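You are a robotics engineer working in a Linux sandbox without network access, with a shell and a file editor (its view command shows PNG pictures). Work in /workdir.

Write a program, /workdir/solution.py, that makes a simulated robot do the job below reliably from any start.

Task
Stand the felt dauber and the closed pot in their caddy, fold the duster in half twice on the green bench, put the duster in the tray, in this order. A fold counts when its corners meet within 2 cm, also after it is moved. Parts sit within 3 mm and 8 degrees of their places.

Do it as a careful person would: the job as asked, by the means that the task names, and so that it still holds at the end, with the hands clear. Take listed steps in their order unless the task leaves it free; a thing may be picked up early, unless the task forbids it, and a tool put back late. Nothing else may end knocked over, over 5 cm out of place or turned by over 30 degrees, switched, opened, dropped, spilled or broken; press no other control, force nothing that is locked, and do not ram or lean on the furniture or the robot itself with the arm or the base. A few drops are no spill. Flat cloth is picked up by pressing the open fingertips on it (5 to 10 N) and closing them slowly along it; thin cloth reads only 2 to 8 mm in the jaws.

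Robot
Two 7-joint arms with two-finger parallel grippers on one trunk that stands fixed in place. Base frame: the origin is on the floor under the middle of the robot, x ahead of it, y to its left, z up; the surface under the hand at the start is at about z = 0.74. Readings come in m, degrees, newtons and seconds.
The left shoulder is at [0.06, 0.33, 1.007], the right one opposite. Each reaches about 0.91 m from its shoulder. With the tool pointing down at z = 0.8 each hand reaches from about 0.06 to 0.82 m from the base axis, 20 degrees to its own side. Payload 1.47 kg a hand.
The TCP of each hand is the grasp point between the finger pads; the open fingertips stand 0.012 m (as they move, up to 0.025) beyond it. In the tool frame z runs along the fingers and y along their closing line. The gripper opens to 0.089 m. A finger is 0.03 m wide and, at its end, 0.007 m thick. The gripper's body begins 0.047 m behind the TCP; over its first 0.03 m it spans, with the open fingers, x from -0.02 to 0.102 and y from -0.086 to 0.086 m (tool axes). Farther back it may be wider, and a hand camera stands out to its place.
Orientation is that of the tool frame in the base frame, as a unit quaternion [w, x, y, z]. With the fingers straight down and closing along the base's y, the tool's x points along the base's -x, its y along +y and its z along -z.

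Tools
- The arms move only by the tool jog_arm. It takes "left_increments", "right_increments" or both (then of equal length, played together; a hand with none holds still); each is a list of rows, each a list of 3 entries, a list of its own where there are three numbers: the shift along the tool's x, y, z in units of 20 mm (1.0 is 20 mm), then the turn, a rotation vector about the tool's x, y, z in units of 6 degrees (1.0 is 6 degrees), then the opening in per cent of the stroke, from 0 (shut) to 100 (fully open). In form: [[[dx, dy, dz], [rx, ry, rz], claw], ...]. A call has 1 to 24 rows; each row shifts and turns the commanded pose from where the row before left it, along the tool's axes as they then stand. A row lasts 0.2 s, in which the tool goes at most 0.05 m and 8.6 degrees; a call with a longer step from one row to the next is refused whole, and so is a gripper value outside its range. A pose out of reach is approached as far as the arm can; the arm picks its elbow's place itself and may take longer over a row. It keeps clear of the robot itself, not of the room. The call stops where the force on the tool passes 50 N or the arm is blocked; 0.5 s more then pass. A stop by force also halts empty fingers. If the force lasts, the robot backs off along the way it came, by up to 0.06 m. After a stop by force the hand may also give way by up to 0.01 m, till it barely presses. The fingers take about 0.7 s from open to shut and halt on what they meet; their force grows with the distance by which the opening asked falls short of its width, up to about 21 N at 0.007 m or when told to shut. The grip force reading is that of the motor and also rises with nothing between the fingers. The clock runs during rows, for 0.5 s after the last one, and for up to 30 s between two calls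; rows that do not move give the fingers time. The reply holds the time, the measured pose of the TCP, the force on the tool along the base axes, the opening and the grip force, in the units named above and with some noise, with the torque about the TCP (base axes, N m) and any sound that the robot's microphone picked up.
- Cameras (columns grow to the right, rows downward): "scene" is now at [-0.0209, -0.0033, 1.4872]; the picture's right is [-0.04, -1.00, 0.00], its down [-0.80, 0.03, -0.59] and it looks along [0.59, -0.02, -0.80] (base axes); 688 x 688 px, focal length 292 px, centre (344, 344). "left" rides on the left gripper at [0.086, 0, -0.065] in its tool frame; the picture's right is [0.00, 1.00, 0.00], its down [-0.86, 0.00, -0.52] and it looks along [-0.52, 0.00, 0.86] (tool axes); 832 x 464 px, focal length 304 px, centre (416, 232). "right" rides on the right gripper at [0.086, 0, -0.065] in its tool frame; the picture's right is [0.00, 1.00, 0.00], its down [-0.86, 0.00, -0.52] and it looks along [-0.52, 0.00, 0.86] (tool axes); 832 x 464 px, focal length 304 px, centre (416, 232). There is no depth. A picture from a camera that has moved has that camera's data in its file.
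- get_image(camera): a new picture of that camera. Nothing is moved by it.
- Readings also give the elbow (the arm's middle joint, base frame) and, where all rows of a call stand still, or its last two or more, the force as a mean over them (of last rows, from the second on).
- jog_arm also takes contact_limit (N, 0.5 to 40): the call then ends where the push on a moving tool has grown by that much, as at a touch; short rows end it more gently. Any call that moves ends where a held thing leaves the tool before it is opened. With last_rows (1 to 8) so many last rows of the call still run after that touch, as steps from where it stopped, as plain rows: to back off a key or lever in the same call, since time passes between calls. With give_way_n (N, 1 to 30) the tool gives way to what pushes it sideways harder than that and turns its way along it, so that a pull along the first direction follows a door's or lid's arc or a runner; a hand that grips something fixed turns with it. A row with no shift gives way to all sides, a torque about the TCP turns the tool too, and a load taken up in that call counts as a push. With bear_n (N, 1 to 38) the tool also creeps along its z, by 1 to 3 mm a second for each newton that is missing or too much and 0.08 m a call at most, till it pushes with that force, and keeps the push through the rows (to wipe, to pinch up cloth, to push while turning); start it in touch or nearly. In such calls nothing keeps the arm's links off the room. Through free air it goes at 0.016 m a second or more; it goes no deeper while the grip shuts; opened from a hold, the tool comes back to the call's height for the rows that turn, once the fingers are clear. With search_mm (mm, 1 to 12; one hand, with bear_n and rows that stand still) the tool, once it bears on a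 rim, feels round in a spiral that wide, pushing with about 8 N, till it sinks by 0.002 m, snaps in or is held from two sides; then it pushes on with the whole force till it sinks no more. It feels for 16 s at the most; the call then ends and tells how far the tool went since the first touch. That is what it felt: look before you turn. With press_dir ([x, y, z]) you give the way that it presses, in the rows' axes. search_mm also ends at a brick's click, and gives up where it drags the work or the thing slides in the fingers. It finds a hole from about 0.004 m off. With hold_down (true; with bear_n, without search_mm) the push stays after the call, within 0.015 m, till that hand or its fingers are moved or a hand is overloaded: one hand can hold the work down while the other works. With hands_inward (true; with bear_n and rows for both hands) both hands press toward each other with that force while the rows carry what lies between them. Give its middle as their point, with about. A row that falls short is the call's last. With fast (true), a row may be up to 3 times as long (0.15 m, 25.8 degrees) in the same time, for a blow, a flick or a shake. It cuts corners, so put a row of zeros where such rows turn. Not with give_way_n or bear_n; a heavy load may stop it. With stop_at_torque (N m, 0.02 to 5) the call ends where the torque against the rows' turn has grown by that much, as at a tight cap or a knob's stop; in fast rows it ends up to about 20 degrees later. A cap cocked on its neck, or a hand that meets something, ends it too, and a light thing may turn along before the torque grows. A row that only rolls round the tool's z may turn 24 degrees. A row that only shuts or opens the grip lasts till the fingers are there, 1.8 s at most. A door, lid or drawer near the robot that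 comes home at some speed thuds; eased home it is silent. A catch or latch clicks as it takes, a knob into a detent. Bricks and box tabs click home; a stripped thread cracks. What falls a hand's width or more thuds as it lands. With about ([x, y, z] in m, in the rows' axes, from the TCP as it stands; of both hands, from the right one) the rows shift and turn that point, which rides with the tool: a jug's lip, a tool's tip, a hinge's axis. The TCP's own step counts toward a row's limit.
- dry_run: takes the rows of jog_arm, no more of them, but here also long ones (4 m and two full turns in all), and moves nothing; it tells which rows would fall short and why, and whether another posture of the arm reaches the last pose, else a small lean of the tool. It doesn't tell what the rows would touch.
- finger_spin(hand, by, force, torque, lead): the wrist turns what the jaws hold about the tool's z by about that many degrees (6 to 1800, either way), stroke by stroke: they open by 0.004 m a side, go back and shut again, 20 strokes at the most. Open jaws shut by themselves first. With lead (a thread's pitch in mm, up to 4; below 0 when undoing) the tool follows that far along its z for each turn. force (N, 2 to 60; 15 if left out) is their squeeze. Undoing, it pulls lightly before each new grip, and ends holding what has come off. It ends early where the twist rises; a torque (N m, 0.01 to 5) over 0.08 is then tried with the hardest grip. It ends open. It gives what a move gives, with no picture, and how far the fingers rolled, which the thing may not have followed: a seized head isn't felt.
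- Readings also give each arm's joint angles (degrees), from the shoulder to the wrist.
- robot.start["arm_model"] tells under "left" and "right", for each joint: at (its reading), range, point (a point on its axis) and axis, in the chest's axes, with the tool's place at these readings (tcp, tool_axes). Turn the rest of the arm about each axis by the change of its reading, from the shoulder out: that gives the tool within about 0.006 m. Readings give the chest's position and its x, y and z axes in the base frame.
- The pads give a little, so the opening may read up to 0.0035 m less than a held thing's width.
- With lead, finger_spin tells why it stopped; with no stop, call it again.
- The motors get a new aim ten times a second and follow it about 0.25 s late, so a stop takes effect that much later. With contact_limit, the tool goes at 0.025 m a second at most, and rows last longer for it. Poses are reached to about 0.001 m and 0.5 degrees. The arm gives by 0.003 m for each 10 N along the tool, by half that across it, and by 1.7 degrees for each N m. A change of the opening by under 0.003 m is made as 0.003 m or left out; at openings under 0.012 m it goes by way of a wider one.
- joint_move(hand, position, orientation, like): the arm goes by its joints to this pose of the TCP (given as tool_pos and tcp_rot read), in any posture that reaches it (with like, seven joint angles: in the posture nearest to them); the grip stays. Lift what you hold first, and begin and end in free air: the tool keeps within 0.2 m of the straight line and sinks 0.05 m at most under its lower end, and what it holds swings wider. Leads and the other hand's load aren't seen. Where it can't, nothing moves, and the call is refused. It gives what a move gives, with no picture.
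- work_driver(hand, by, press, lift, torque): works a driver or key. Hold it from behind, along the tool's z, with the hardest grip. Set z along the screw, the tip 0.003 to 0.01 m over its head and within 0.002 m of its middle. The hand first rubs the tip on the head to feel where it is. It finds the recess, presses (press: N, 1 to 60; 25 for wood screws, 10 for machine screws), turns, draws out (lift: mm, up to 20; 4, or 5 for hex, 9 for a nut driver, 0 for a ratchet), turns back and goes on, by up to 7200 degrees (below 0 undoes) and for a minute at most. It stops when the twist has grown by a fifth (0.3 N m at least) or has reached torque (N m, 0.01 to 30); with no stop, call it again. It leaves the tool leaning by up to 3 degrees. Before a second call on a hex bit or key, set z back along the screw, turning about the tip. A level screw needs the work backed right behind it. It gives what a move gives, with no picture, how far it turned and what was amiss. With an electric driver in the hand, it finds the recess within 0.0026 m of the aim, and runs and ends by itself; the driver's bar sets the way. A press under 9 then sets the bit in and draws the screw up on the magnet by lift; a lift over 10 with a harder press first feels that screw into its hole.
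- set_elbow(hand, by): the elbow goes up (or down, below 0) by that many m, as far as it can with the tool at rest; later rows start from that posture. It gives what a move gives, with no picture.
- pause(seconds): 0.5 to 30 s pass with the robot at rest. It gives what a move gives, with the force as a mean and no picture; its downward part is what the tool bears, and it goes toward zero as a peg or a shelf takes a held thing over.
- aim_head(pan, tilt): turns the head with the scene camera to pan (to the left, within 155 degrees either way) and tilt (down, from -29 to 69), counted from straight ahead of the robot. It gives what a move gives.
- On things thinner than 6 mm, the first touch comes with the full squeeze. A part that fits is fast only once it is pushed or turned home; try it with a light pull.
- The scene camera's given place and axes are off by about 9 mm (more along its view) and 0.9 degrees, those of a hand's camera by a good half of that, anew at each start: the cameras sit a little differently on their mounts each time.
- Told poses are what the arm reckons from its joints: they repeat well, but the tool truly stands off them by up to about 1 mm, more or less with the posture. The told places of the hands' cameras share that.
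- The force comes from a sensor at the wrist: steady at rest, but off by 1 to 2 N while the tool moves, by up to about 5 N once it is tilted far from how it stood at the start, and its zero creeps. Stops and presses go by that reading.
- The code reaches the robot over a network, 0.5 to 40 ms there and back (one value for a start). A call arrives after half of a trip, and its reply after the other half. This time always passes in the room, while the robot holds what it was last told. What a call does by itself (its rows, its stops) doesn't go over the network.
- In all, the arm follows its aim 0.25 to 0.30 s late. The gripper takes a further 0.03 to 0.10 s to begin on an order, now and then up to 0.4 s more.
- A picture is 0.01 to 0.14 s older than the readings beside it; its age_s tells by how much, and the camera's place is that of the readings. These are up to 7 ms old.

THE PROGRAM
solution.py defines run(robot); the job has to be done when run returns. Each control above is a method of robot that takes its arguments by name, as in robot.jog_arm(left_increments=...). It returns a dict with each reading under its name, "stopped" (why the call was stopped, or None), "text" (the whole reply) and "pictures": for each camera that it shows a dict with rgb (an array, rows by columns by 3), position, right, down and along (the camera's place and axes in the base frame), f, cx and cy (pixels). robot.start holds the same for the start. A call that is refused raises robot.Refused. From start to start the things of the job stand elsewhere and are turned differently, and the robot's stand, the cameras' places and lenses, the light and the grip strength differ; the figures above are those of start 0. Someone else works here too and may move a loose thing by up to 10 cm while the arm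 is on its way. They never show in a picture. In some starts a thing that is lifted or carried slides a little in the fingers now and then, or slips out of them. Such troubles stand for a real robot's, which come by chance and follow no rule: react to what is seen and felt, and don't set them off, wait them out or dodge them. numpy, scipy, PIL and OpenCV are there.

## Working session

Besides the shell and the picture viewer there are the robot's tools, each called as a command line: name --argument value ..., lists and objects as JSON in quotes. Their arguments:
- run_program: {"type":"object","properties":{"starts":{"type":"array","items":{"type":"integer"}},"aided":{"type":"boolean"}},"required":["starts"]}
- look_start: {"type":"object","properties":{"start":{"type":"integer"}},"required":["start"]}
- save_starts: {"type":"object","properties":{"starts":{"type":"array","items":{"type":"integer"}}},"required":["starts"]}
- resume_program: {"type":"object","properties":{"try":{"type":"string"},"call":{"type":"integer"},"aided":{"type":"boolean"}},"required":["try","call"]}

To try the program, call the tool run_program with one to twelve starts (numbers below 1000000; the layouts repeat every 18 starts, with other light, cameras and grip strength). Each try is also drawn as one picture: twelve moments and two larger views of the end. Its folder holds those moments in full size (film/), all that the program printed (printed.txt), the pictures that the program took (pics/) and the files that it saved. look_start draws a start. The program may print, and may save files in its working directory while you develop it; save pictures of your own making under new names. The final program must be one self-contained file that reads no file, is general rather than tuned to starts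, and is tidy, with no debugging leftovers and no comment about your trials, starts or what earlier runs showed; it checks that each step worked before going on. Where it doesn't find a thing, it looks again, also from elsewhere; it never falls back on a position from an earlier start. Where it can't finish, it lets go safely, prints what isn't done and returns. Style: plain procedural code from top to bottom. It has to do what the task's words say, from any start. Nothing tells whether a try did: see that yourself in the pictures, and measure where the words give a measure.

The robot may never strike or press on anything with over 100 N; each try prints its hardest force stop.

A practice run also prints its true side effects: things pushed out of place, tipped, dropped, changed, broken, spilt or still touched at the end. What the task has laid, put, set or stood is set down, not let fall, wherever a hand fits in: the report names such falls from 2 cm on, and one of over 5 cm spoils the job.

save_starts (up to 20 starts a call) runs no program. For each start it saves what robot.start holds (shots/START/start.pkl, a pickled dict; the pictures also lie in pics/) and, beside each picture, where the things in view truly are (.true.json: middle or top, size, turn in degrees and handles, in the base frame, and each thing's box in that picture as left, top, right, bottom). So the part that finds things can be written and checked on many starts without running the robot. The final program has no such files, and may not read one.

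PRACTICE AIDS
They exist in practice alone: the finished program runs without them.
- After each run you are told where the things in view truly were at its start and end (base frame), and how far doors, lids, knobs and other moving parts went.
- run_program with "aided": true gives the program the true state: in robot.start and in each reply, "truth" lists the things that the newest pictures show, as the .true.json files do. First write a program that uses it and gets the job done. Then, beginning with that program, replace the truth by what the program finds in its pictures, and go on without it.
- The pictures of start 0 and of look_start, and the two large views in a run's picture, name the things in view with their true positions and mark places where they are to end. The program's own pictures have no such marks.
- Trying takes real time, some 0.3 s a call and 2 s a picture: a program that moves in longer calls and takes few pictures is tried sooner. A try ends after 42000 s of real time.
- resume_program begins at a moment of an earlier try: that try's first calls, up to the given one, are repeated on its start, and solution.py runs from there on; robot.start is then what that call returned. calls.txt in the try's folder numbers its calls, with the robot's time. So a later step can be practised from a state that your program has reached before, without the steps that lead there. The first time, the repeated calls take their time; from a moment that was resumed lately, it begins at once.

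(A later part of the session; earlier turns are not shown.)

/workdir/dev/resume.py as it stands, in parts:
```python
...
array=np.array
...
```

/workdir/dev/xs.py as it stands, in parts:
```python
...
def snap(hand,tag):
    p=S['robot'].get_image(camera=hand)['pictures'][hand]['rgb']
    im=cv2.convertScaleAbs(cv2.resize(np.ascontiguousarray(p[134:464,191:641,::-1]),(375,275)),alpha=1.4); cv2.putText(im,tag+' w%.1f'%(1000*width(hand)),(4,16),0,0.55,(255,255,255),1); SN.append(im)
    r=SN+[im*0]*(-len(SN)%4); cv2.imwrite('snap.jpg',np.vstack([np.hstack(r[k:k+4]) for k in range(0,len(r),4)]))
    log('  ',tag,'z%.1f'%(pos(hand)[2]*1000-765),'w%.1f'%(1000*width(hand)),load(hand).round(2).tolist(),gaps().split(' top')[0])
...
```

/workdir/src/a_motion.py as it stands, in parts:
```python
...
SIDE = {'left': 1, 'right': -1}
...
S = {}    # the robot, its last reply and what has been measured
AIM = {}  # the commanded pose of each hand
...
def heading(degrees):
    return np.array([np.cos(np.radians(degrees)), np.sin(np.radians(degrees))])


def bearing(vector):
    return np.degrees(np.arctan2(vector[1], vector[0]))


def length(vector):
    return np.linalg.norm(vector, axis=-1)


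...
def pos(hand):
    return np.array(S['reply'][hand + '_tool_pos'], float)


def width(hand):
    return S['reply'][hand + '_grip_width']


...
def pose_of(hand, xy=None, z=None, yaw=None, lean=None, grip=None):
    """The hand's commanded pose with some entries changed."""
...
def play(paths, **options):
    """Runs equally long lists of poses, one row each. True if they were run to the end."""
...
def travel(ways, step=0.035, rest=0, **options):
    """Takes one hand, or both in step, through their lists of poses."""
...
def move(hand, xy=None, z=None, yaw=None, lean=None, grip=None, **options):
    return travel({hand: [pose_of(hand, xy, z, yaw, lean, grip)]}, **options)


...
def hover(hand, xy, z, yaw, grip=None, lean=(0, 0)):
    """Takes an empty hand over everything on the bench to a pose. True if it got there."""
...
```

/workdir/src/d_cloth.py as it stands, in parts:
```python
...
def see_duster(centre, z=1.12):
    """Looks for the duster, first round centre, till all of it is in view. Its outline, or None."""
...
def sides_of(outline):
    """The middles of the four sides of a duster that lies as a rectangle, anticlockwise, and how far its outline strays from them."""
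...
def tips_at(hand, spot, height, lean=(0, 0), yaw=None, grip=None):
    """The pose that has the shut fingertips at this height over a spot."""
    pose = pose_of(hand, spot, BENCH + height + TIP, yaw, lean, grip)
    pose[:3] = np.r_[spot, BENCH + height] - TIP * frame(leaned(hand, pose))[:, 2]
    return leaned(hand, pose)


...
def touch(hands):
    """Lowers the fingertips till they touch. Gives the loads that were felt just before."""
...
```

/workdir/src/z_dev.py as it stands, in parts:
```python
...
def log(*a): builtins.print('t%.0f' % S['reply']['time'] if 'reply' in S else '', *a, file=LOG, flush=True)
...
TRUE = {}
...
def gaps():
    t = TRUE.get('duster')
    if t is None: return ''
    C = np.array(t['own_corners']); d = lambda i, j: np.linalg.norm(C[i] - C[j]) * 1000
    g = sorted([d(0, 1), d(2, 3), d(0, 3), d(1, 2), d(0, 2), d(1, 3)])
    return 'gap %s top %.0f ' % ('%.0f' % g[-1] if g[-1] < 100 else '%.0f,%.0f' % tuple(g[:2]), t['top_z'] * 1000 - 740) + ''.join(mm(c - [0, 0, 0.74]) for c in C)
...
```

```bash
cd /workdir/dev; cat x53.py; cat rs.sh lg.sh xs.py sm.sh eh.py; cat f3.py
```

```text
P=dict(tilt=8,far=0.02,near=0.02,opening=55,force=8,depth=0.038,up=0,shift=0,lift=1,rows=8); P.update(V)
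def cs(): return np.array(TRUE['duster']['own_corners'])*1000
def sq(): B=cs(); return gaps().split(' top')[0]+' '+''.join('(%d %d)'%tuple(np.round([-(B[i]-B.mean(0))[:2]@-left_of(S['crease'])*1,-(B[i]-B.mean(0))[:2]@S['crease']])) for i in S['order'])
def back_to_back(steps, turn, span, step):
    return travel({hand: [tips_at(hand, middle + side * span / 2 * heading(turn), height, -side * (P['tilt'] if side>0 else P.get('tiltr',8)) * heading(turn), turn + 90 + 90 * side, grip)
                          for middle, height, grip in steps] for hand, side in SIDE.items()}, step)
def fold_strip(outline):
    A=cs(); L=sorted(np.argsort(A[:,1])[2:],key=lambda i:A[i,2]); R=sorted(np.argsort(A[:,1])[:2],key=lambda i:A[i,2]); S['order']=[R[1],R[0],L[0],L[1]]
    middles = sides_of(outline)[0]
    near, far = sorted(middles[np.argmin(length(middles[:2] - middles[2:]))::2], key=lambda middle: middle[0])
    turn = bearing(far - near); near, far = near + P['near']*heading(turn), far - P['far']*heading(turn); span = length(far - near)
    way = S['crease'] = heading(turn - 90)
    middle, end = (near + far) / 2 - P['shift']*way, np.array([max(near[0], 0.35) + 0.06, S['patch'][1] - 0.1])
    hover('left', far - 0.1 * way, 0.87, turn + 180, P['opening']) and hover('right', near + 0.15 * way, 0.87, turn, P['opening']) and back_to_back([(middle, 0.06, P['opening'])], turn, span, 0.035)
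    snap('left','over')
    if P['up']: pinch(['right'],P['force']); move('right',z=AIM['right'][2]+P['up']); pinch(['left'],P['force'])
    else: pinch(SIDE,P['force'])
    snap('left','grip'); B=cs()-A
    log(' g1 gathered outer %.0f %.0f inner %.0f %.0f'%(B[R[1],1],-B[L[1],1],B[R[0],1],-B[L[0],1]))
    slope = [(end + s * way, height, 0) for s, height in ((-0.24, 0.16), (-0.235, 0.148), (-0.16, 0.12), (-0.06, 0.04), (-0.02, 0.012), (0, 0.007))]
    back_to_back([(middle, 0.04, 0), (middle, 0.165, 0)] + slope[:1], turn, span, 0.02); snap('left','hang'); log(' g2 z',np.round(cs()[S['order'],2]-740).tolist(),state())
    back_to_back(slope[1:], turn, span, 0.02); log(' g3',sq())
    for _ in range(2):
        if back_to_back([(end, 0.007, 16)] * 3 + [(end, 0.1, 16)], turn, span, 0.02): break
    move('right', AIM['right'][:2] + 0.2 * way, 0.98)
def lift_in(outline):
    edge, inward = side_facing(outline, S['crease']); gap=P['depth']+0.004
    pinned = edge + P['depth']*inward
    straddle('right', pinned - gap/2*inward, inward, gap); touch(['right'])
    play({'right': [pose_of('right', pinned - inward * g / 2, grip=share(g)) for g in np.r_[gap,gap,np.linspace(gap, 0, 8), 0, 0]]}, bear_n=P.get('f3',5)); snap('right','in'); log(' g5',state())
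    yaw = AIM['right'][3] + nearest(bearing(way_in()) - bearing(-inward), 0); e=P['depth']-0.025
    up = [tips_at('right', pinned + s * inward, height) for s, height in ((0.03, 0.05), (0.09, 0.13), (0.1, 0.23))]
    over, *down = [tips_at('right', in_tray(s-e*(height<0.1)), height-e*(height>0.1), yaw=yaw) for s, height in ((-0.15, 0.23), (-0.15, 0.165), (-0.1, 0.155), (-0.045, 0.13), (0, 0.09), (0.035, 0.05), (0.058, 0.02), (0.064, 0.012))]
    travel({'right': up + [over]}, 0.02, rest=3); log(' g6 z',np.round(cs()[S['order'],2]-740).tolist(),state()); travel({'right': down}, 0.015); S['crease'] = way_in()
    release(['right'], 20)
def experiment():
    o=see_duster(S['patch']); fold_strip(o); o=see_duster(S['patch']+[-0.06,-0.04],0.97); log(' g4',sq())
    if P['lift'] and is_square(o): lift_in(o); o=see_both(AT['tray'][:2]); log(' g9',sq(),'from %.0f'%(1000*from_tray(o)),mm([(o.mean(0)-AT['tray'][:2])@way_in()]))
#!/bin/sh
# rs.sh RUN K experiment 'assignments'
cd /workdir/dev; (echo "$4"; cat xs.py $3) > xx.py; python3 resume.py $1 $2 xx.py
R=$(ls -d /workdir/runs/* | tail -1); grep -E "STAG|^t[0-9]* [A-Z_]{4,}| g[0-9]|more|Error|STOP|SHORT|REFUSED|NOSWING| pinch" $R/log.txt | cut -c6-170
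python3 - $R <<'PY'
import sys,cv2,os,numpy as np
R=sys.argv[1]; ims=[cv2.imread(R+'/'+n) for n in ('snap.jpg','dbg.jpg') if os.path.exists(R+'/'+n)]
W=1500; cv2.imwrite('/workdir/dev/v.jpg',np.vstack([cv2.resize(i,(W,i.shape[0]*W//i.shape[1])) for i in ims]))
PY
SN=[]
def snap(hand,tag):
    p=S['robot'].get_image(camera=hand)['pictures'][hand]['rgb']
    im=cv2.convertScaleAbs(cv2.resize(np.ascontiguousarray(p[134:464,191:641,::-1]),(375,275)),alpha=1.4); cv2.putText(im,tag+' w%.1f'%(1000*width(hand)),(4,16),0,0.55,(255,255,255),1); SN.append(im)
    r=SN+[im*0]*(-len(SN)%4); cv2.imwrite('snap.jpg',np.vstack([np.hstack(r[k:k+4]) for k in range(0,len(r),4)]))
    log('  ',tag,'z%.1f'%(pos(hand)[2]*1000-765),'w%.1f'%(1000*width(hand)),load(hand).round(2).tolist(),gaps().split(' top')[0])
def zoom(hand,tag):
    p=S['robot'].get_image(camera=hand)['pictures'][hand]['rgb']
    im=cv2.convertScaleAbs(cv2.resize(np.ascontiguousarray(p[205:315,341:491,::-1]),(375,275),interpolation=cv2.INTER_CUBIC),alpha=1.7); cv2.putText(im,tag+' w%.1f'%(1000*width(hand)),(4,16),0,0.55,(255,255,255),1); SN.append(im)
    r=SN+[im*0]*(-len(SN)%4); cv2.imwrite('snap.jpg',np.vstack([np.hstack(r[k:k+4]) for k in range(0,len(r),4)]))
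cd /workdir/runs; for d in $1_*; do echo -n "== ${d#*start} "; grep -E "STAG|^t[0-9]* [A-Z_]{4,}|Error| pinch |  STOP|SHORT|REFUSED" $d/log.txt | grep -v STOW | awk '/ pinch /{p=$0; sub(/.*pinch /,"",p); next} /FOLD_STRIP|LIFT_IN/{print $0 p; next} /STOP|SHORT/{next} {print}' | sed -E 's/^t([0-9]+) FOLD_SHEET/|\1 F1/; s/^t([0-9]+) DO_JOB/END\1/; s/^t[0-9]+ +//; s/SPREAD +OVER/O/; s/SPREAD/S/; s/FOLD_STRIP */F2/; s/True \[/[/; s/SHAKE_OUT/SH/; s/ gap /g/; s/STAG /E/; s/LIFT_IN */IN/; s/LAY_IN_TRAY/LAY/' | tr '\n' ' ' | tr -s ' '; echo; done
import re
s=open('d_cloth.py').read()
def R(a,b):
    global s
    assert s.count(a)==1,(s.count(a),a); s=s.replace(a,b)
def FN(name,new):
    global s
    m=re.search(r'^def %s\(.*?(?=^(def |# ---)|\Z)'%name,s,re.S|re.M); s=s[:m.start()]+(new.strip('\n')+'\n\n\n' if new else '')+s[m.end():]
# f3.py RUN : strip and square corners round every second fold
import sys,glob,pickle,numpy as np
for d in sorted(glob.glob('/workdir/runs/%s_*'%sys.argv[1])):
    D=pickle.load(open(d+'/data.pkl','rb')); T=[float(l.split()[0][1:]) for l in open(d+'/log.txt') if 'FOLD_STRIP' in l]
    for t in T:
        k=max(i for i,x in enumerate(D) if x['time']<t)
        if k+1>=len(D): continue
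        A,B=(np.array(D[j]['truth']['own_corners'])*1000 for j in (k,k+1)); o=D[k]['outline']*1000; q=D[k+1]['outline']*1000
        L=sorted(np.argsort(A[:,1])[2:],key=lambda i:A[i,2]); R=sorted(np.argsort(A[:,1])[:2],key=lambda i:A[i,2]); order=[R[1],R[0],L[0],L[1]]
        f=lambda v:'(%d %d)'%tuple(np.round(v[:2]))
        print(d[-3:],k,'strip R',f(A[R[1]]-A[R[0]]),'L',f(A[L[1]]-A[L[0]]),'mid err %.0f'%((o[:,1].max()+o[:,1].min())/2-(A[L,1].max()+A[R,1].min())/2),'| sq',*[f(B[i]-B[:,:].mean(0)) for i in order],'z',np.round(B[order,2]-740).astype(int).tolist())
```

```bash
cd /workdir/dev; sh rs.sh 137_start161 9 x53.py "V=dict(tilt=0,far=0.034,near=0.018,opening=60,force=9,lift=1)"
```

```text
['273 499.6 s get_image\n']
```

resume_program --try "137_start161" --call 273 --aided true

```text
start 161: the program ran to its end; ended at 555 s after 28 calls; force stops 0; side effects: none; picture: runs/140_start161/film.png
truly, at the start (base frame, m): caddy middle [0.446, -0.238, 0.748], turned -93.0 degrees; turned pot middle [0.414, -0.117, 0.759], turned -85.0 degrees; turned lid middle [0.338, -0.058, 0.756], turned 94.0 degrees; felt dauber middle [0.444, -0.362, 0.767], turned -46.0 degrees; duster middle [0.421, 0.124, 0.755], its own corners [[0.469, 0.142, 0.741], [0.524, 0.085, 0.765], [0.32, 0.093, 0.742], [0.384, 0.208, 0.741]], 28% lying open; green bench top [0.64, -0.37, 0.74], turned 180.0 degrees; tray top [0.646, -0.225, 0.745], turned -66.0 degrees; maple pillar middle [0.412, -0.423, 0.822], turned -90.0 degrees; maple pillar middle [0.412, -0.471, 0.822], turned -90.0 degrees; red candle middle [0.358, -0.423, 0.78], turned -90.0 degrees; red candle middle [0.358, -0.471, 0.78], turned -90.0 degrees; maple pillar middle [0.412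, -0.519, 0.822], turned -90.0 degrees; tray middle [0.646, -0.225, 0.755], turned -66.0 degrees; pillar rack middle [0.385, -0.495, 0.752], turned -90.0 degrees; red candle middle [0.358, -0.519, 0.78], turned -90.0 degrees; maple pillar middle [0.412, -0.567, 0.822], turned -90.0 degrees
truly, at the end (base frame, m): caddy middle [0.446, -0.238, 0.748], turned -93.0 degrees; turned pot middle [0.448, -0.21, 0.763], turned -85.0 degrees; turned lid middle [0.449, -0.211, 0.79], turned 88.0 degrees; felt dauber middle [0.444, -0.281, 0.771], turned -49.0 degrees; duster middle [0.426, 0.05, 0.745], its own corners [[0.531, 0.083, 0.741], [0.497, 0.127, 0.741], [0.49, 0.129, 0.744], [0.495, 0.132, 0.746]], 29% lying open; green bench top [0.64, -0.37, 0.74], turned 180.0 degrees; tray top [0.646, -0.225, 0.745], turned -66.0 degrees; maple pillar middle [0.412, -0.567, 0.822], turned -90.0 degrees; maple pillar middle [0.412, -0.519, 0.822], turned -90.0 degrees; maple pillar middle [0.412, -0.471, 0.822], turned -90.0 degrees; maple pillar middle [0.412, -0.423, 0.822], turned -90.0 degrees; red candle middle [0.358, -0.567, 0.78], turned -90.0 degrees; red candle middle [0.358, -0.519, 0.78], turned -90.0 degrees; turned tree middle [0.358, -0.646, 0.783], turned -90.0 degrees; red candle middle [0.358, -0.471, 0.78], turned -90.0 degrees; turned tree middle [0.358, -0.693, 0.783], turned -90.0 degrees
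truly, parts that move: postal carton right wall turns from 90 (shut) to 0 (open) degrees: 2 at the start, 2 to 2 on the way, 2 at the end; postal carton right bottom flap turns from 90 (shut) to 0 (open) degrees: -0 at the start, -0 to -0 on the way, -0 at the end; postal carton back wall turns from 90 (shut) to 0 (open) degrees: 178 at the start, 178 to 178 on the way, 178 at the end; postal carton back bottom flap turns from 90 (shut) to 0 (open) degrees: 0 at the start, 0 to 0 on the way, 0 at the end; postal carton back top flap turns from 90 (shut) to 0 (open) degrees: 0 at the start, 0 to 0 on the way, 0 at the end
```

```bash
cd /workdir/dev; sh lg.sh
```

```text
 pinch True [6.8, 7.5]
 g1 gathered outer 23 21 inner 16 20
 g2 z [43.0, 5.0, 9.0, 15.0] (463 232 921) w2.0 | (352 231 920) w2.9
 g3 gap 62 (28 -35)(-7 10)(-13 11)(-8 14)
 g4 gap 62 (28 -35)(-6 9)(-13 11)(-8 14)
```

View /workdir/dev/v.jpg

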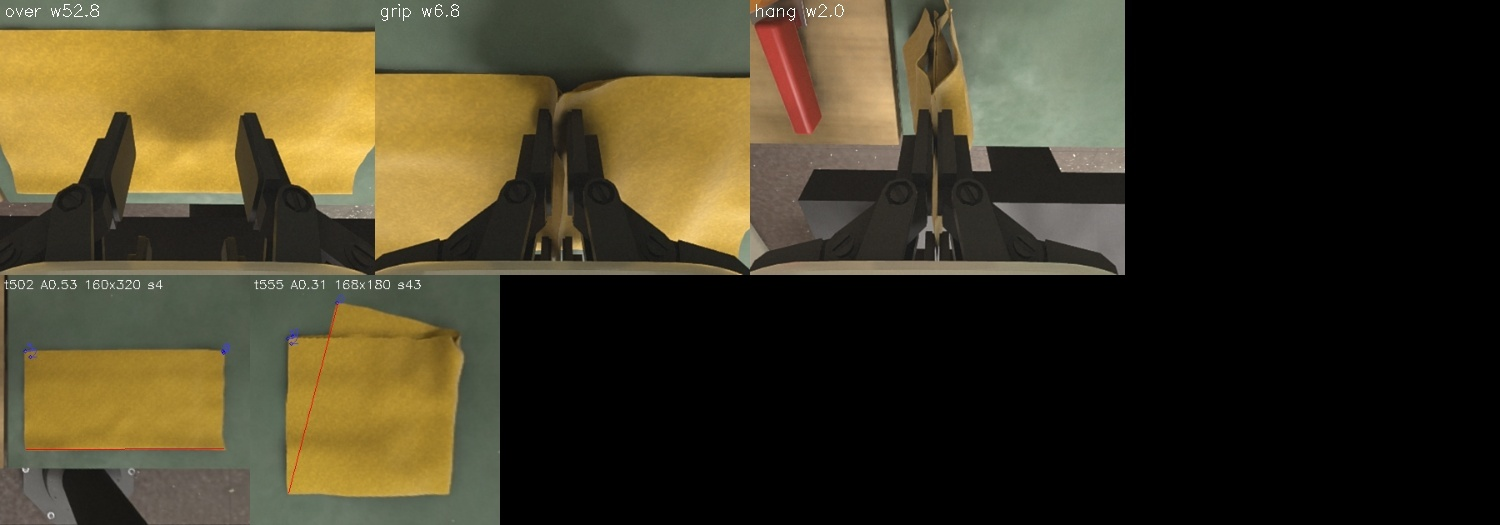

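```bash
cd /workdir/dev; python3 f3.py 137; sh sm.sh 137
```

```text
155 5 strip R (6 8) L (4 1) mid err 2 | sq (2 -17) (-3 5) (0 7) (0 4) z [1, 1, 2, 3]
155 21 strip R (32 10) L (3 11) mid err 1 | sq (24 -17) (-24 6) (-6 7) (6 5) z [2, 1, 1, 1]
155 27 strip R (-4 -7) L (0 9) mid err 0 | sq (-2 4) (2 -12) (-4 4) (4 4) z [1, 1, 3, 7]
156 4 strip R (6 6) L (1 -6) mid err 4 | sq (-1 -3) (4 5) (1 4) (-5 -5) z [1, 1, 10, 17]
156 14 strip R (5 7) L (-9 -3) mid err -2 | sq (8 -16) (-2 3) (-2 9) (-5 4) z [2, 1, 1, 12]
157 8 strip R (5 4) L (-1 -2) mid err 1 | sq (2 -6) (0 2) (2 5) (-4 -2) z [1, 1, 2, 4]
158 7 strip R (4 -1) L (2 -3) mid err -3 | sq (9 -6) (-3 6) (-3 4) (-4 -4) z [1, 1, 12, 20]
160 6 strip R (3 8) L (-1 1) mid err -2 | sq (8 -14) (-4 8) (-2 -2) (-2 8) z [1, 1, 3, 1]
160 15 strip R (0 8) L (4 0) mid err -2 | sq (12 -19) (-9 8) (-2 7) (0 3) z [1, 1, 2, 3]
161 9 strip R (3 1) L (10 9) mid err -0 | sq (30 -1) (-21 -16) (-32 16) (22 2) z [1, 2, 1, 1]
161 20 strip R (4 -4) L (0 7) mid err -2 | sq (20 -14) (-11 -11) (-8 9) (0 15) z [1, 1, 2, 1]
162 4 strip R (7 8) L (0 2) mid err 4 | sq (8 -9) (-2 5) (-4 6) (-2 -3) z [1, 1, 1, 3]
164 6 strip R (5 9) L (2 5) mid err 2 | sq (4 -11) (-5 3) (-2 6) (3 2) z [1, 1, 1, 3]
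168 22 strip R (19 -11) L (7 0) mid err -1 | sq (8 -4) (-14 -8) (2 4) (4 7) z [1, 5, 9, 9]
171 6 strip R (4 3) L (-2 5) mid err 0 | sq (-4 -10) (-9 2) (6 0) (7 8) z [1, 1, 2, 1]
171 19 strip R (4 6) L (-7 6) mid err -0 | sq (-30 -26) (32 -7) (30 0) (-33 32) z [1, 1, 1, 11]
== 154 S S S O S S S S S S O 
== 155 S S |332 F1 F2[3.2, 6.4] E3 (1 -3)g24 IN[2.0] LAY False REFUSED joint_move it found no way there; nothing moved S REFUSED joint_move it found no way there; nothing moved S SH S S S S S |898 F1 F2[2.7, 2.7] E32 (15 -28)g53 S S |1190 F1 F2[7.2, 2.7] E5 (4 -3)g18 IN[3.6] E5 (3 -4)g10 LAY True END1307 
== 156 S S |268 F1 F2[3.6, 1.4] E17 (1 17)g21 S S S S S |742 F1 F2[6.8, 2.9] E17 (9 -14)g27 IN[6.1] E9 (0 9)g17 LAY True END864 
== 157 S S S S |467 F1 F2[3.5, 6.5] E7 (7 2)g11 IN[1.6] LAY False SH S S S S S S S S S 
== 158 S S S S S |473 F1 F2[7.5, 2.9] E20 (0 20)g23 S S S S S SH S S S REFUSED joint_move it found no way there; nothing moved S S S S S 
== 159 S S S |406 F1 |436 F1 |465 F1 |494 F1 |524 F1 |555 F1 |584 F1 |615 F1 END628 the duster is not folded and not in the tray 
== 160 S S S |368 F1 F2[8.1, 6.9] E18 (6 -17)g25 S S S |787 F1 F2[7.2, 7.2] E33 (11 -30)g34 S S S |1140 F1 S S S S 
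== 161 S S S |489 F1 F2[7.2, 3.2] E57 (-56 10)g64 S S S SH S S S |1035 F1 F2[2.0, 8.5] E41 (26 -32)g36 S S S S 
== 162 S S |263 F1 F2[7.9, 2.4] E12 (6 -11)g19 IN[5.6] E4 (-3 2)g10 LAY True END385 
== 164 S S S |371 F1 F2[7.5, 2.4] E9 (-9 3)g18 IN[3.7] E8 (-8 0)g5 LAY True END488 
== 168 S S S S S S S O S |1006 F1 F2[4.0, 3.2] E7 (6 -3)g24 IN[3.2] E19 (11 -15)g26 IN[3.2] E21 (13 -16)g26 IN[5.5] E21 (14 -16)g25 IN[3.5] E19 (14 -13)g26 IN[3.2] E20 (15 -14)g26 LAY False SH 
== 171 S S S |359 F1 F2[7.9, 1.9] E5 (-4 2)g21 IN[4.3] LAY False SH S S S SH S S |925 F1 F2[1.9, 2.9] S S S S S S 
```

```bash
cd /workdir/dev; cat > x55.py <<'E'
P=dict(tilt=8,tiltr=8,far=0.02,near=0.02,opening=55,force=8,shift=0,slant=0,sq=0,rows=8,lean=0,step=0.02); P.update(V)
def cs(): return np.array(TRUE['duster']['own_corners'])*1000
def sq(): B=cs(); return gaps().split(' top')[0]+' '+''.join('(%d %d)'%tuple(np.round((B[i]-B.mean(0))[:2])) for i in S['order'])
def hg(): B=cs(); return ''.join('(%d %d)'%(B[i,0]-1000*pos('left')[0],B[i,2]-740) for i in S['order'])+' w %.1f %.1f'%(1000*width('left'),1000*width('right'))
def b2b(steps, turn, span, step):
    ways={}
    for hand, side in SIDE.items():
        ways[hand]=[]
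        for middle, height, grip, slant, lean in steps:
            c,s=heading(slant)
            ways[hand].append(tips_at(hand, middle + side * span / 2 * c * heading(turn), height+(side<0)*span*s, (-side * (P['tilt'] if side>0 else P['tiltr'])-slant*P.get('follow',1)) * heading(turn)+lean*heading(turn+90), turn + 90 + 90 * side, grip))
    return travel(ways, step)
def fold_strip(outline):
    A=cs(); L=sorted(np.argsort(A[:,1])[2:],key=lambda i:A[i,2]); R=sorted(np.argsort(A[:,1])[:2],key=lambda i:A[i,2]); S['order']=[R[1],R[0],L[0],L[1]]
    middles = sides_of(outline)[0]
    near, far = sorted(middles[np.argmin(length(middles[:2] - middles[2:]))::2], key=lambda middle: middle[0])
    turn = bearing(far - near); near, far = near + P['near']*heading(turn), far - P['far']*heading(turn); span = length(far - near)
    way = S['crease'] = heading(turn - 90); g=P['sq']; k=P['slant']; l=P['lean']
    middle, end = (near + far) / 2 - P['shift']*way, np.array([max(near[0], 0.35) + 0.06, S['patch'][1] - 0.1])
    hover('left', far - 0.1 * way, 0.87, turn + 180, P['opening']) and hover('right', near + 0.15 * way, 0.87, turn, P['opening']) and b2b([(middle, 0.06, P['opening'],0,0)], turn, span, 0.035)
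    touch(SIDE)
    play({hand: [pose_of(hand, grip=g+(AIM[hand][6]-g) * part) for part in np.r_[1, 1, 1, np.linspace(1, 0, P['rows']), 0, 0]] for hand in SIDE}, bear_n=P['force'])
    B=cs()-A; log(' g1 gathered outer %.0f %.0f inner %.0f %.0f'%(B[R[1],1],-B[L[1],1],B[R[0],1],-B[L[0],1]),hg())
    snap('left','grip')
    for h in (0.008,0.04,0.1,0.165):
        b2b([(middle, h, g, k*min(1,h/0.04)*(h>0.01), 0)], turn, span, P['step']); log(' g2',h,hg())
        if h>0.01: snap('left',str(h))
    slope = [(end + s * way, height, g, k*a, l*b) for s, height,a,b in ((-0.24, 0.16,1,0), (-0.235, 0.148,1,0), (-0.16, 0.12,0.6,0.3), (-0.06, 0.04,0,1), (-0.02, 0.012,0,1), (0, 0.007,0,1))]
    b2b(slope, turn, span, 0.02); log(' g3',sq())
    for _ in range(2):
        if b2b([(end, 0.007, 16,0,l)] * 3 + [(end+l/300*way, 0.1, 16,0,l)], turn, span, 0.02): break
    move('right', AIM['right'][:2] + 0.2 * way, 0.98)
def experiment():
    o=see_duster(S['patch']); fold_strip(o); o=see_duster(S['patch']+[-0.06,-0.04],0.97); log(' g4',sq())
E
sh rs.sh 137_start161 9 x55.py "V=dict(opening=85,rows=12,far=0.026)"
```

```text
['273 499.6 s get_image\n']
```

resume_program --try "137_start161" --call 273 --aided true

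```text
start 161: the program ran to its end; ended at 576 s after 47 calls; force stops 0; side effects: none; picture: runs/141_start161/film.png
truly, at the start (base frame, m): caddy middle [0.446, -0.238, 0.748], turned -93.0 degrees; turned pot middle [0.414, -0.117, 0.759], turned -85.0 degrees; turned lid middle [0.338, -0.058, 0.756], turned 94.0 degrees; felt dauber middle [0.444, -0.362, 0.767], turned -46.0 degrees; duster middle [0.421, 0.124, 0.755], its own corners [[0.469, 0.142, 0.741], [0.524, 0.085, 0.765], [0.32, 0.093, 0.742], [0.384, 0.208, 0.741]], 28% lying open; green bench top [0.64, -0.37, 0.74], turned 180.0 degrees; tray top [0.646, -0.225, 0.745], turned -66.0 degrees; maple pillar middle [0.412, -0.423, 0.822], turned -90.0 degrees; maple pillar middle [0.412, -0.471, 0.822], turned -90.0 degrees; red candle middle [0.358, -0.423, 0.78], turned -90.0 degrees; red candle middle [0.358, -0.471, 0.78], turned -90.0 degrees; maple pillar middle [0.412, -0.519, 0.822], turned -90.0 degrees; tray middle [0.646, -0.225, 0.755], turned -66.0 degrees; pillar rack middle [0.385, -0.495, 0.752], turned -90.0 degrees; red candle middle [0.358, -0.519, 0.78], turned -90.0 degrees; maple pillar middle [0.412, -0.567, 0.822], turned -90.0 degrees
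truly, at the end (base frame, m): caddy middle [0.446, -0.238, 0.748], turned -93.0 degrees; turned pot middle [0.448, -0.21, 0.763], turned -85.0 degrees; turned lid middle [0.449, -0.211, 0.79], turned 88.0 degrees; felt dauber middle [0.444, -0.281, 0.771], turned -49.0 degrees; duster middle [0.441, -0.553, 0.815], its own corners [[0.393, -0.468, 0.826], [0.444, -0.55, 0.752], [0.453, -0.587, 0.751], [0.432, -0.611, 0.741]], 15% lying open; green bench top [0.64, -0.37, 0.74], turned 180.0 degrees; tray top [0.646, -0.225, 0.745], turned -66.0 degrees; maple pillar middle [0.409, -0.486, 0.823], turned -90.0 degrees; maple pillar middle [0.411, -0.518, 0.823], turned -90.0 degrees; maple pillar middle [0.429, -0.562, 0.823], turned -90.0 degrees; maple pillar middle [0.408, -0.438, 0.823], turned -90.0 degrees; postal carton back bottom flap middle [0.391, 0.6, 0.751], turned to 0.0 degrees (shut 90.0, open 0.0); postal carton right bottom flap middle [0.395, 0.57, 0.744], turned to -0.0 degrees (shut 90.0, open 0.0); postal carton back wall middle [0.48, 0.6, 0.751], turned to 178.0 degrees (shut 90.0, open 0.0); postal carton right wall middle [0.48, 0.57, 0.744], turned to 2.0 degrees (shut 90.0, open 0.0); postal carton back top flap middle [0.569, 0.6, 0.751], turned to 0.0 degrees (shut 90.0, open 0.0)
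truly, parts that move: postal carton right wall turns from 90 (shut) to 0 (open) degrees: 2 at the start, 2 to 2 on the way, 2 at the end; postal carton right bottom flap turns from 90 (shut) to 0 (open) degrees: -0 at the start, -0 to -0 on the way, -0 at the end; postal carton back wall turns from 90 (shut) to 0 (open) degrees: 178 at the start, 178 to 178 on the way, 178 at the end; postal carton back bottom flap turns from 90 (shut) to 0 (open) degrees: 0 at the start, 0 to 0 on the way, 0 at the end; postal carton back top flap turns from 90 (shut) to 0 (open) degrees: 0 at the start, 0 to 0 on the way, 0 at the end; postal carton front bottom flap turns from 90 (shut) to 0 (open) degrees: 0 at the start, 0 to 0 on the way, 0 at the end; postal carton left bottom flap turns from 90 (shut) to 0 (open) degrees: 0 at the start, 0 to 0 on the way, 0 at the end; postal carton left wall turns from 90 (shut) to 0 (open) degrees: 2 at the start, 2 to 2 on the way, 2 at the end
```

```bash
cd /workdir/dev; sh lg.sh; cp v.jpg v1.jpg; sh rs.sh 137_start161 9 x55.py "V=dict(sq=4,far=0.026)"
```

```text
 g1 gathered outer 37 35 inner 30 31 (14 6)(8 8)(12 1)(19 2) w 3.2 2.9
 g2 0.008 (18 6)(12 7)(11 1)(17 2) w 2.9 2.9
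 g2 0.04 (20 7)(13 8)(8 1)(15 2) w 2.9 2.9
 g2 0.1 (23 1)(20 2)(9 1)(16 2) w 2.9 2.9
 g2 0.165 (4 52)(11 39)(11 37)(18 33) w 2.9 2.9
 g3 gap 80 (3 -43)(-10 -23)(1 30)(7 36)
 g4 gap 33,38 (-38 86)(14 4)(22 -33)(2 -57)
['273 499.6 s get_image\n']
```

resume_program --try "137_start161" --call 273 --aided true

```text
start 161: the program ran to its end; ended at 551 s after 32 calls; force stops 0; side effects: none; picture: runs/142_start161/film.png
truly, at the start (base frame, m): caddy middle [0.446, -0.238, 0.748], turned -93.0 degrees; turned pot middle [0.414, -0.117, 0.759], turned -85.0 degrees; turned lid middle [0.338, -0.058, 0.756], turned 94.0 degrees; felt dauber middle [0.444, -0.362, 0.767], turned -46.0 degrees; duster middle [0.421, 0.124, 0.755], its own corners [[0.469, 0.142, 0.741], [0.524, 0.085, 0.765], [0.32, 0.093, 0.742], [0.384, 0.208, 0.741]], 28% lying open; green bench top [0.64, -0.37, 0.74], turned 180.0 degrees; tray top [0.646, -0.225, 0.745], turned -66.0 degrees; maple pillar middle [0.412, -0.423, 0.822], turned -90.0 degrees; maple pillar middle [0.412, -0.471, 0.822], turned -90.0 degrees; red candle middle [0.358, -0.423, 0.78], turned -90.0 degrees; red candle middle [0.358, -0.471, 0.78], turned -90.0 degrees; maple pillar middle [0.412, -0.519, 0.822], turned -90.0 degrees; tray middle [0.646, -0.225, 0.755], turned -66.0 degrees; pillar rack middle [0.385, -0.495, 0.752], turned -90.0 degrees; red candle middle [0.358, -0.519, 0.78], turned -90.0 degrees; maple pillar middle [0.412, -0.567, 0.822], turned -90.0 degrees
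truly, at the end (base frame, m): caddy middle [0.446, -0.238, 0.748], turned -93.0 degrees; turned pot middle [0.448, -0.21, 0.763], turned -85.0 degrees; turned lid middle [0.449, -0.211, 0.79], turned 88.0 degrees; felt dauber middle [0.444, -0.281, 0.771], turned -49.0 degrees; duster middle [0.428, 0.064, 0.744], its own corners [[0.515, 0.123, 0.741], [0.507, 0.132, 0.741], [0.502, 0.128, 0.747], [0.505, 0.135, 0.749]], 26% lying open; green bench top [0.64, -0.37, 0.74], turned 180.0 degrees; tray top [0.646, -0.225, 0.745], turned -66.0 degrees; maple pillar middle [0.412, -0.567, 0.822], turned -90.0 degrees; maple pillar middle [0.412, -0.519, 0.822], turned -90.0 degrees; maple pillar middle [0.412, -0.471, 0.822], turned -90.0 degrees; maple pillar middle [0.412, -0.423, 0.822], turned -90.0 degrees; red candle middle [0.358, -0.567, 0.78], turned -90.0 degrees; red candle middle [0.358, -0.519, 0.78], turned -90.0 degrees; turned tree middle [0.358, -0.646, 0.783], turned -90.0 degrees; red candle middle [0.358, -0.471, 0.78], turned -90.0 degrees; turned tree middle [0.358, -0.693, 0.783], turned -90.0 degrees
truly, parts that move: postal carton right wall turns from 90 (shut) to 0 (open) degrees: 2 at the start, 2 to 2 on the way, 2 at the end; postal carton right bottom flap turns from 90 (shut) to 0 (open) degrees: -0 at the start, -0 to -0 on the way, -0 at the end; postal carton back wall turns from 90 (shut) to 0 (open) degrees: 178 at the start, 178 to 178 on the way, 178 at the end; postal carton back bottom flap turns from 90 (shut) to 0 (open) degrees: 0 at the start, 0 to 0 on the way, 0 at the end; postal carton back top flap turns from 90 (shut) to 0 (open) degrees: 0 at the start, 0 to 0 on the way, 0 at the end
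```

```bash
cd /workdir/dev; sh lg.sh; python3 -c "
import cv2,numpy as np
cv2.imwrite('v.jpg',np.vstack([cv2.imread('v1.jpg'),cv2.imread('v.jpg')]))"
```

```text
 g1 gathered outer 19 20 inner 17 16 (15 7)(11 7)(14 1)(23 2) w 3.6 4.4
  STOP jog_arm stopped in row 1 (right hand): the held thing left the tool; the commanded pose is now the measured one
 g2 0.008 (20 6)(16 6)(12 1)(20 2) w 3.6 2.9
 g2 0.04 (21 6)(18 6)(11 1)(19 2) w 3.2 2.9
  STOP jog_arm stopped in row 3 (right hand): the held thing left the tool; the commanded pose is now the measured one
 g2 0.1 (29 4)(26 4)(24 1)(33 3) w 3.2 4.0
 g2 0.165 (27 27)(36 30)(26 33)(24 28) w 3.6 4.0
 g3 gap 18 (8 -6)(-1 3)(-5 -1)(-2 5)
 g4 gap 18 (8 -6)(0 2)(-5 -2)(-2 6)
```

View /workdir/dev/v.jpg

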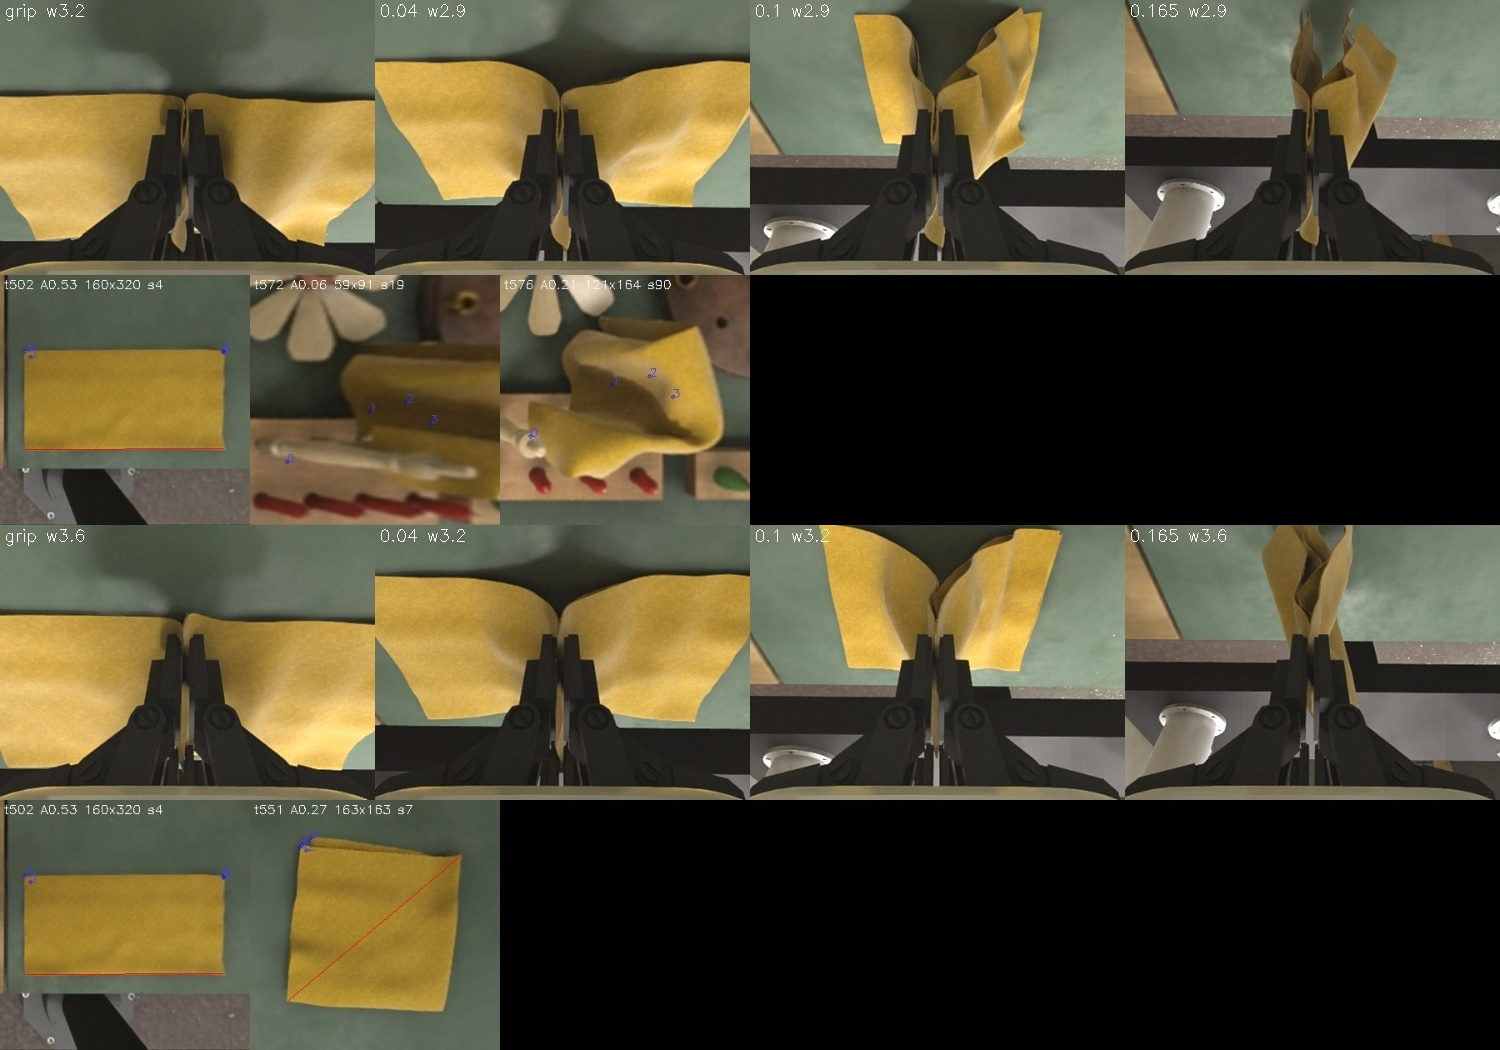

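```bash
cd /workdir/dev; python3 - <<'E'
s=open('x55.py').read()
s=s.replace("b2b([(end, 0.007, 16,0,l)] * 3 + [(end+l/300*way, 0.1, 16,0,l)], turn, span, 0.02)","b2b([(end, 0.007, 16,0,l)] * 3 + [(end+0.004*way, 0.014, 24,0,l),(end+0.012*way, 0.024, 40,0,l),(end+(0.012+l/600)*way, 0.1, 40,0,l)], turn, span, 0.02)")
s=s.replace("    return travel(ways, step)","    if g_soft(): return all([any(travel({h:[ways[h][i]] for h in SIDE},step) for _ in range(3)) for i in range(len(steps))])\n    return travel(ways, step)")
s=s.replace("def fold_strip","def g_soft(): return P['sq']>0\ndef fold_strip")
s=s.replace("if h>0.01: snap('left',str(h))","if h>0.05: snap('left',str(h))").replace("log(' g3',sq())","log(' g3',sq()); snap('left','down')")
open('x55.py','w').write(s)
E
cat > two.sh <<'E'
python3 -c "
import cv2,numpy as np,sys
ims=[cv2.imread(n) for n in sys.argv[1:]]
cv2.imwrite('v.jpg',np.vstack([cv2.resize(np.hstack([i[:275],cv2.resize(i[275:525,250:500],(275,275))]),None,fx=0.8,fy=0.8,interpolation=cv2.INTER_AREA) for i in ims]))" $@
E
sh rs.sh 137_start161 9 x55.py "V=dict(opening=68,rows=10,far=0.026)"
```

```text
['273 499.6 s get_image\n']
```

resume_program --try "137_start161" --call 273 --aided true

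```text
start 161: the program ran to its end; ended at 556 s after 32 calls; force stops 0; side effects: none; picture: runs/143_start161/film.png
truly, at the start (base frame, m): caddy middle [0.446, -0.238, 0.748], turned -93.0 degrees; turned pot middle [0.414, -0.117, 0.759], turned -85.0 degrees; turned lid middle [0.338, -0.058, 0.756], turned 94.0 degrees; felt dauber middle [0.444, -0.362, 0.767], turned -46.0 degrees; duster middle [0.421, 0.124, 0.755], its own corners [[0.469, 0.142, 0.741], [0.524, 0.085, 0.765], [0.32, 0.093, 0.742], [0.384, 0.208, 0.741]], 28% lying open; green bench top [0.64, -0.37, 0.74], turned 180.0 degrees; tray top [0.646, -0.225, 0.745], turned -66.0 degrees; maple pillar middle [0.412, -0.423, 0.822], turned -90.0 degrees; maple pillar middle [0.412, -0.471, 0.822], turned -90.0 degrees; red candle middle [0.358, -0.423, 0.78], turned -90.0 degrees; red candle middle [0.358, -0.471, 0.78], turned -90.0 degrees; maple pillar middle [0.412, -0.519, 0.822], turned -90.0 degrees; tray middle [0.646, -0.225, 0.755], turned -66.0 degrees; pillar rack middle [0.385, -0.495, 0.752], turned -90.0 degrees; red candle middle [0.358, -0.519, 0.78], turned -90.0 degrees; maple pillar middle [0.412, -0.567, 0.822], turned -90.0 degrees
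truly, at the end (base frame, m): caddy middle [0.446, -0.238, 0.748], turned -93.0 degrees; turned pot middle [0.448, -0.21, 0.763], turned -85.0 degrees; turned lid middle [0.449, -0.211, 0.79], turned 88.0 degrees; felt dauber middle [0.444, -0.281, 0.771], turned -49.0 degrees; duster middle [0.421, 0.039, 0.744], its own corners [[0.502, 0.084, 0.741], [0.493, 0.109, 0.741], [0.502, 0.104, 0.741], [0.509, 0.11, 0.741]], 27% lying open; green bench top [0.64, -0.37, 0.74], turned 180.0 degrees; tray top [0.646, -0.225, 0.745], turned -66.0 degrees; maple pillar middle [0.412, -0.567, 0.822], turned -90.0 degrees; maple pillar middle [0.412, -0.519, 0.822], turned -90.0 degrees; maple pillar middle [0.412, -0.471, 0.822], turned -90.0 degrees; maple pillar middle [0.412, -0.423, 0.822], turned -90.0 degrees; red candle middle [0.358, -0.567, 0.78], turned -90.0 degrees; red candle middle [0.358, -0.519, 0.78], turned -90.0 degrees; turned tree middle [0.358, -0.646, 0.783], turned -90.0 degrees; red candle middle [0.358, -0.471, 0.78], turned -90.0 degrees; turned tree middle [0.358, -0.693, 0.783], turned -90.0 degrees
truly, parts that move: postal carton right wall turns from 90 (shut) to 0 (open) degrees: 2 at the start, 2 to 2 on the way, 2 at the end; postal carton right bottom flap turns from 90 (shut) to 0 (open) degrees: -0 at the start, -0 to -0 on the way, -0 at the end; postal carton back wall turns from 90 (shut) to 0 (open) degrees: 178 at the start, 178 to 178 on the way, 178 at the end; postal carton back bottom flap turns from 90 (shut) to 0 (open) degrees: 0 at the start, 0 to 0 on the way, 0 at the end; postal carton back top flap turns from 90 (shut) to 0 (open) degrees: 0 at the start, 0 to 0 on the way, 0 at the end
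```

```bash
cd /workdir/dev; sh lg.sh; cp v.jpg v1.jpg; sh rs.sh 137_start161 9 x55.py "V=dict(opening=68,rows=10,sq=4,far=0.026)"
```

```text
 g1 gathered outer 29 36 inner 29 33 (11 6)(9 5)(17 1)(25 2) w 4.8 9.2
 g2 0.008 (16 2)(14 2)(14 1)(22 2) w 3.2 9.2
 g2 0.04 (23 4)(21 3)(14 1)(23 2) w 3.2 8.8
 g2 0.1 (24 1)(22 1)(15 1)(24 2) w 3.2 8.8
 g2 0.165 (10 35)(10 33)(6 37)(17 35) w 3.2 8.8
 g3 gap 25 (0 -15)(-9 8)(0 2)(8 6)
 g4 gap 27 (0 -18)(-8 7)(0 2)(8 8)
['273 499.6 s get_image\n']
```

resume_program --try "137_start161" --call 273 --aided true

```text
start 161: the program ran to its end; ended at 557 s after 41 calls; force stops 0; side effects: none; picture: runs/144_start161/film.png
truly, at the start (base frame, m): caddy middle [0.446, -0.238, 0.748], turned -93.0 degrees; turned pot middle [0.414, -0.117, 0.759], turned -85.0 degrees; turned lid middle [0.338, -0.058, 0.756], turned 94.0 degrees; felt dauber middle [0.444, -0.362, 0.767], turned -46.0 degrees; duster middle [0.421, 0.124, 0.755], its own corners [[0.469, 0.142, 0.741], [0.524, 0.085, 0.765], [0.32, 0.093, 0.742], [0.384, 0.208, 0.741]], 28% lying open; green bench top [0.64, -0.37, 0.74], turned 180.0 degrees; tray top [0.646, -0.225, 0.745], turned -66.0 degrees; maple pillar middle [0.412, -0.423, 0.822], turned -90.0 degrees; maple pillar middle [0.412, -0.471, 0.822], turned -90.0 degrees; red candle middle [0.358, -0.423, 0.78], turned -90.0 degrees; red candle middle [0.358, -0.471, 0.78], turned -90.0 degrees; maple pillar middle [0.412, -0.519, 0.822], turned -90.0 degrees; tray middle [0.646, -0.225, 0.755], turned -66.0 degrees; pillar rack middle [0.385, -0.495, 0.752], turned -90.0 degrees; red candle middle [0.358, -0.519, 0.78], turned -90.0 degrees; maple pillar middle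 [0.412, -0.567, 0.822], turned -90.0 degrees
truly, at the end (base frame, m): caddy middle [0.446, -0.238, 0.748], turned -93.0 degrees; turned pot middle [0.448, -0.21, 0.763], turned -85.0 degrees; turned lid middle [0.449, -0.211, 0.79], turned 88.0 degrees; felt dauber middle [0.444, -0.281, 0.771], turned -49.0 degrees; duster middle [0.419, 0.054, 0.744], its own corners [[0.497, 0.122, 0.741], [0.492, 0.123, 0.742], [0.491, 0.12, 0.743], [0.497, 0.127, 0.744]], 26% lying open; green bench top [0.64, -0.37, 0.74], turned 180.0 degrees; tray top [0.646, -0.225, 0.745], turned -66.0 degrees; maple pillar middle [0.412, -0.567, 0.822], turned -90.0 degrees; maple pillar middle [0.412, -0.519, 0.822], turned -90.0 degrees; maple pillar middle [0.412, -0.471, 0.822], turned -90.0 degrees; maple pillar middle [0.412, -0.423, 0.822], turned -90.0 degrees; red candle middle [0.358, -0.567, 0.78], turned -90.0 degrees; red candle middle [0.358, -0.519, 0.78], turned -90.0 degrees; turned tree middle [0.358, -0.646, 0.783], turned -90.0 degrees; red candle middle [0.358, -0.471, 0.78], turned -90.0 degrees; turned tree middle [0.358, -0.693, 0.783], turned -90.0 degrees
truly, parts that move: postal carton right wall turns from 90 (shut) to 0 (open) degrees: 2 at the start, 2 to 2 on the way, 2 at the end; postal carton right bottom flap turns from 90 (shut) to 0 (open) degrees: -0 at the start, -0 to -0 on the way, -0 at the end; postal carton back wall turns from 90 (shut) to 0 (open) degrees: 178 at the start, 178 to 178 on the way, 178 at the end; postal carton back bottom flap turns from 90 (shut) to 0 (open) degrees: 0 at the start, 0 to 0 on the way, 0 at the end; postal carton back top flap turns from 90 (shut) to 0 (open) degrees: 0 at the start, 0 to 0 on the way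, 0 at the end
```

```bash
cd /workdir/dev; sh lg.sh; cp v.jpg v2.jpg; sh two.sh v1.jpg v2.jpg; sh rs.sh 137_start171 19 x55.py "V=dict(opening=68,rows=10,far=0.026)"
```

```text
 g1 gathered outer 33 34 inner 36 31 (16 5)(14 4)(11 1)(18 2) w 3.6 3.6
 g2 0.008 (22 5)(19 4)(12 1)(19 2) w 3.6 3.2
 g2 0.04 (26 5)(24 4)(16 1)(23 2) w 3.6 3.2
 g2 0.1 (36 1)(33 1)(25 1)(33 2) w 3.6 3.2
 g2 0.165 (32 38)(30 42)(20 40)(24 34) w 3.6 3.2
 g3 gap 9 (3 0)(-2 0)(-3 -3)(3 3)
 g4 gap 9 (3 -1)(-2 0)(-3 -3)(3 4)
['461 935.0 s get_image\n']
```

View /workdir/dev/v.jpg

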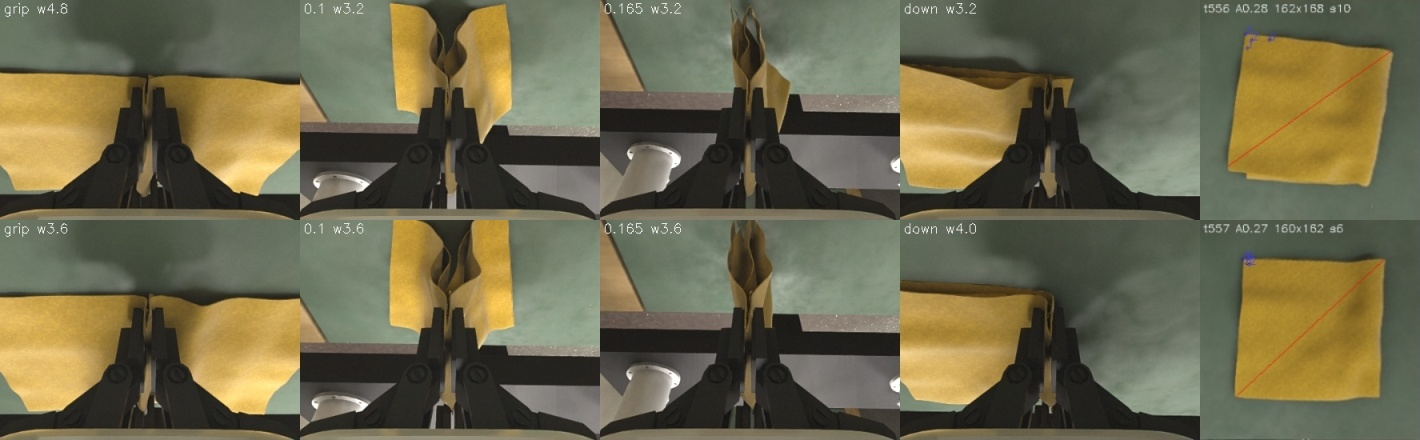

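```bash
cd /workdir/dev; sh rs.sh 137_start171 19 x55.py "V=dict(opening=68,rows=10,sq=4,far=0.026)"
```

```text
['461 935.0 s get_image\n']
```

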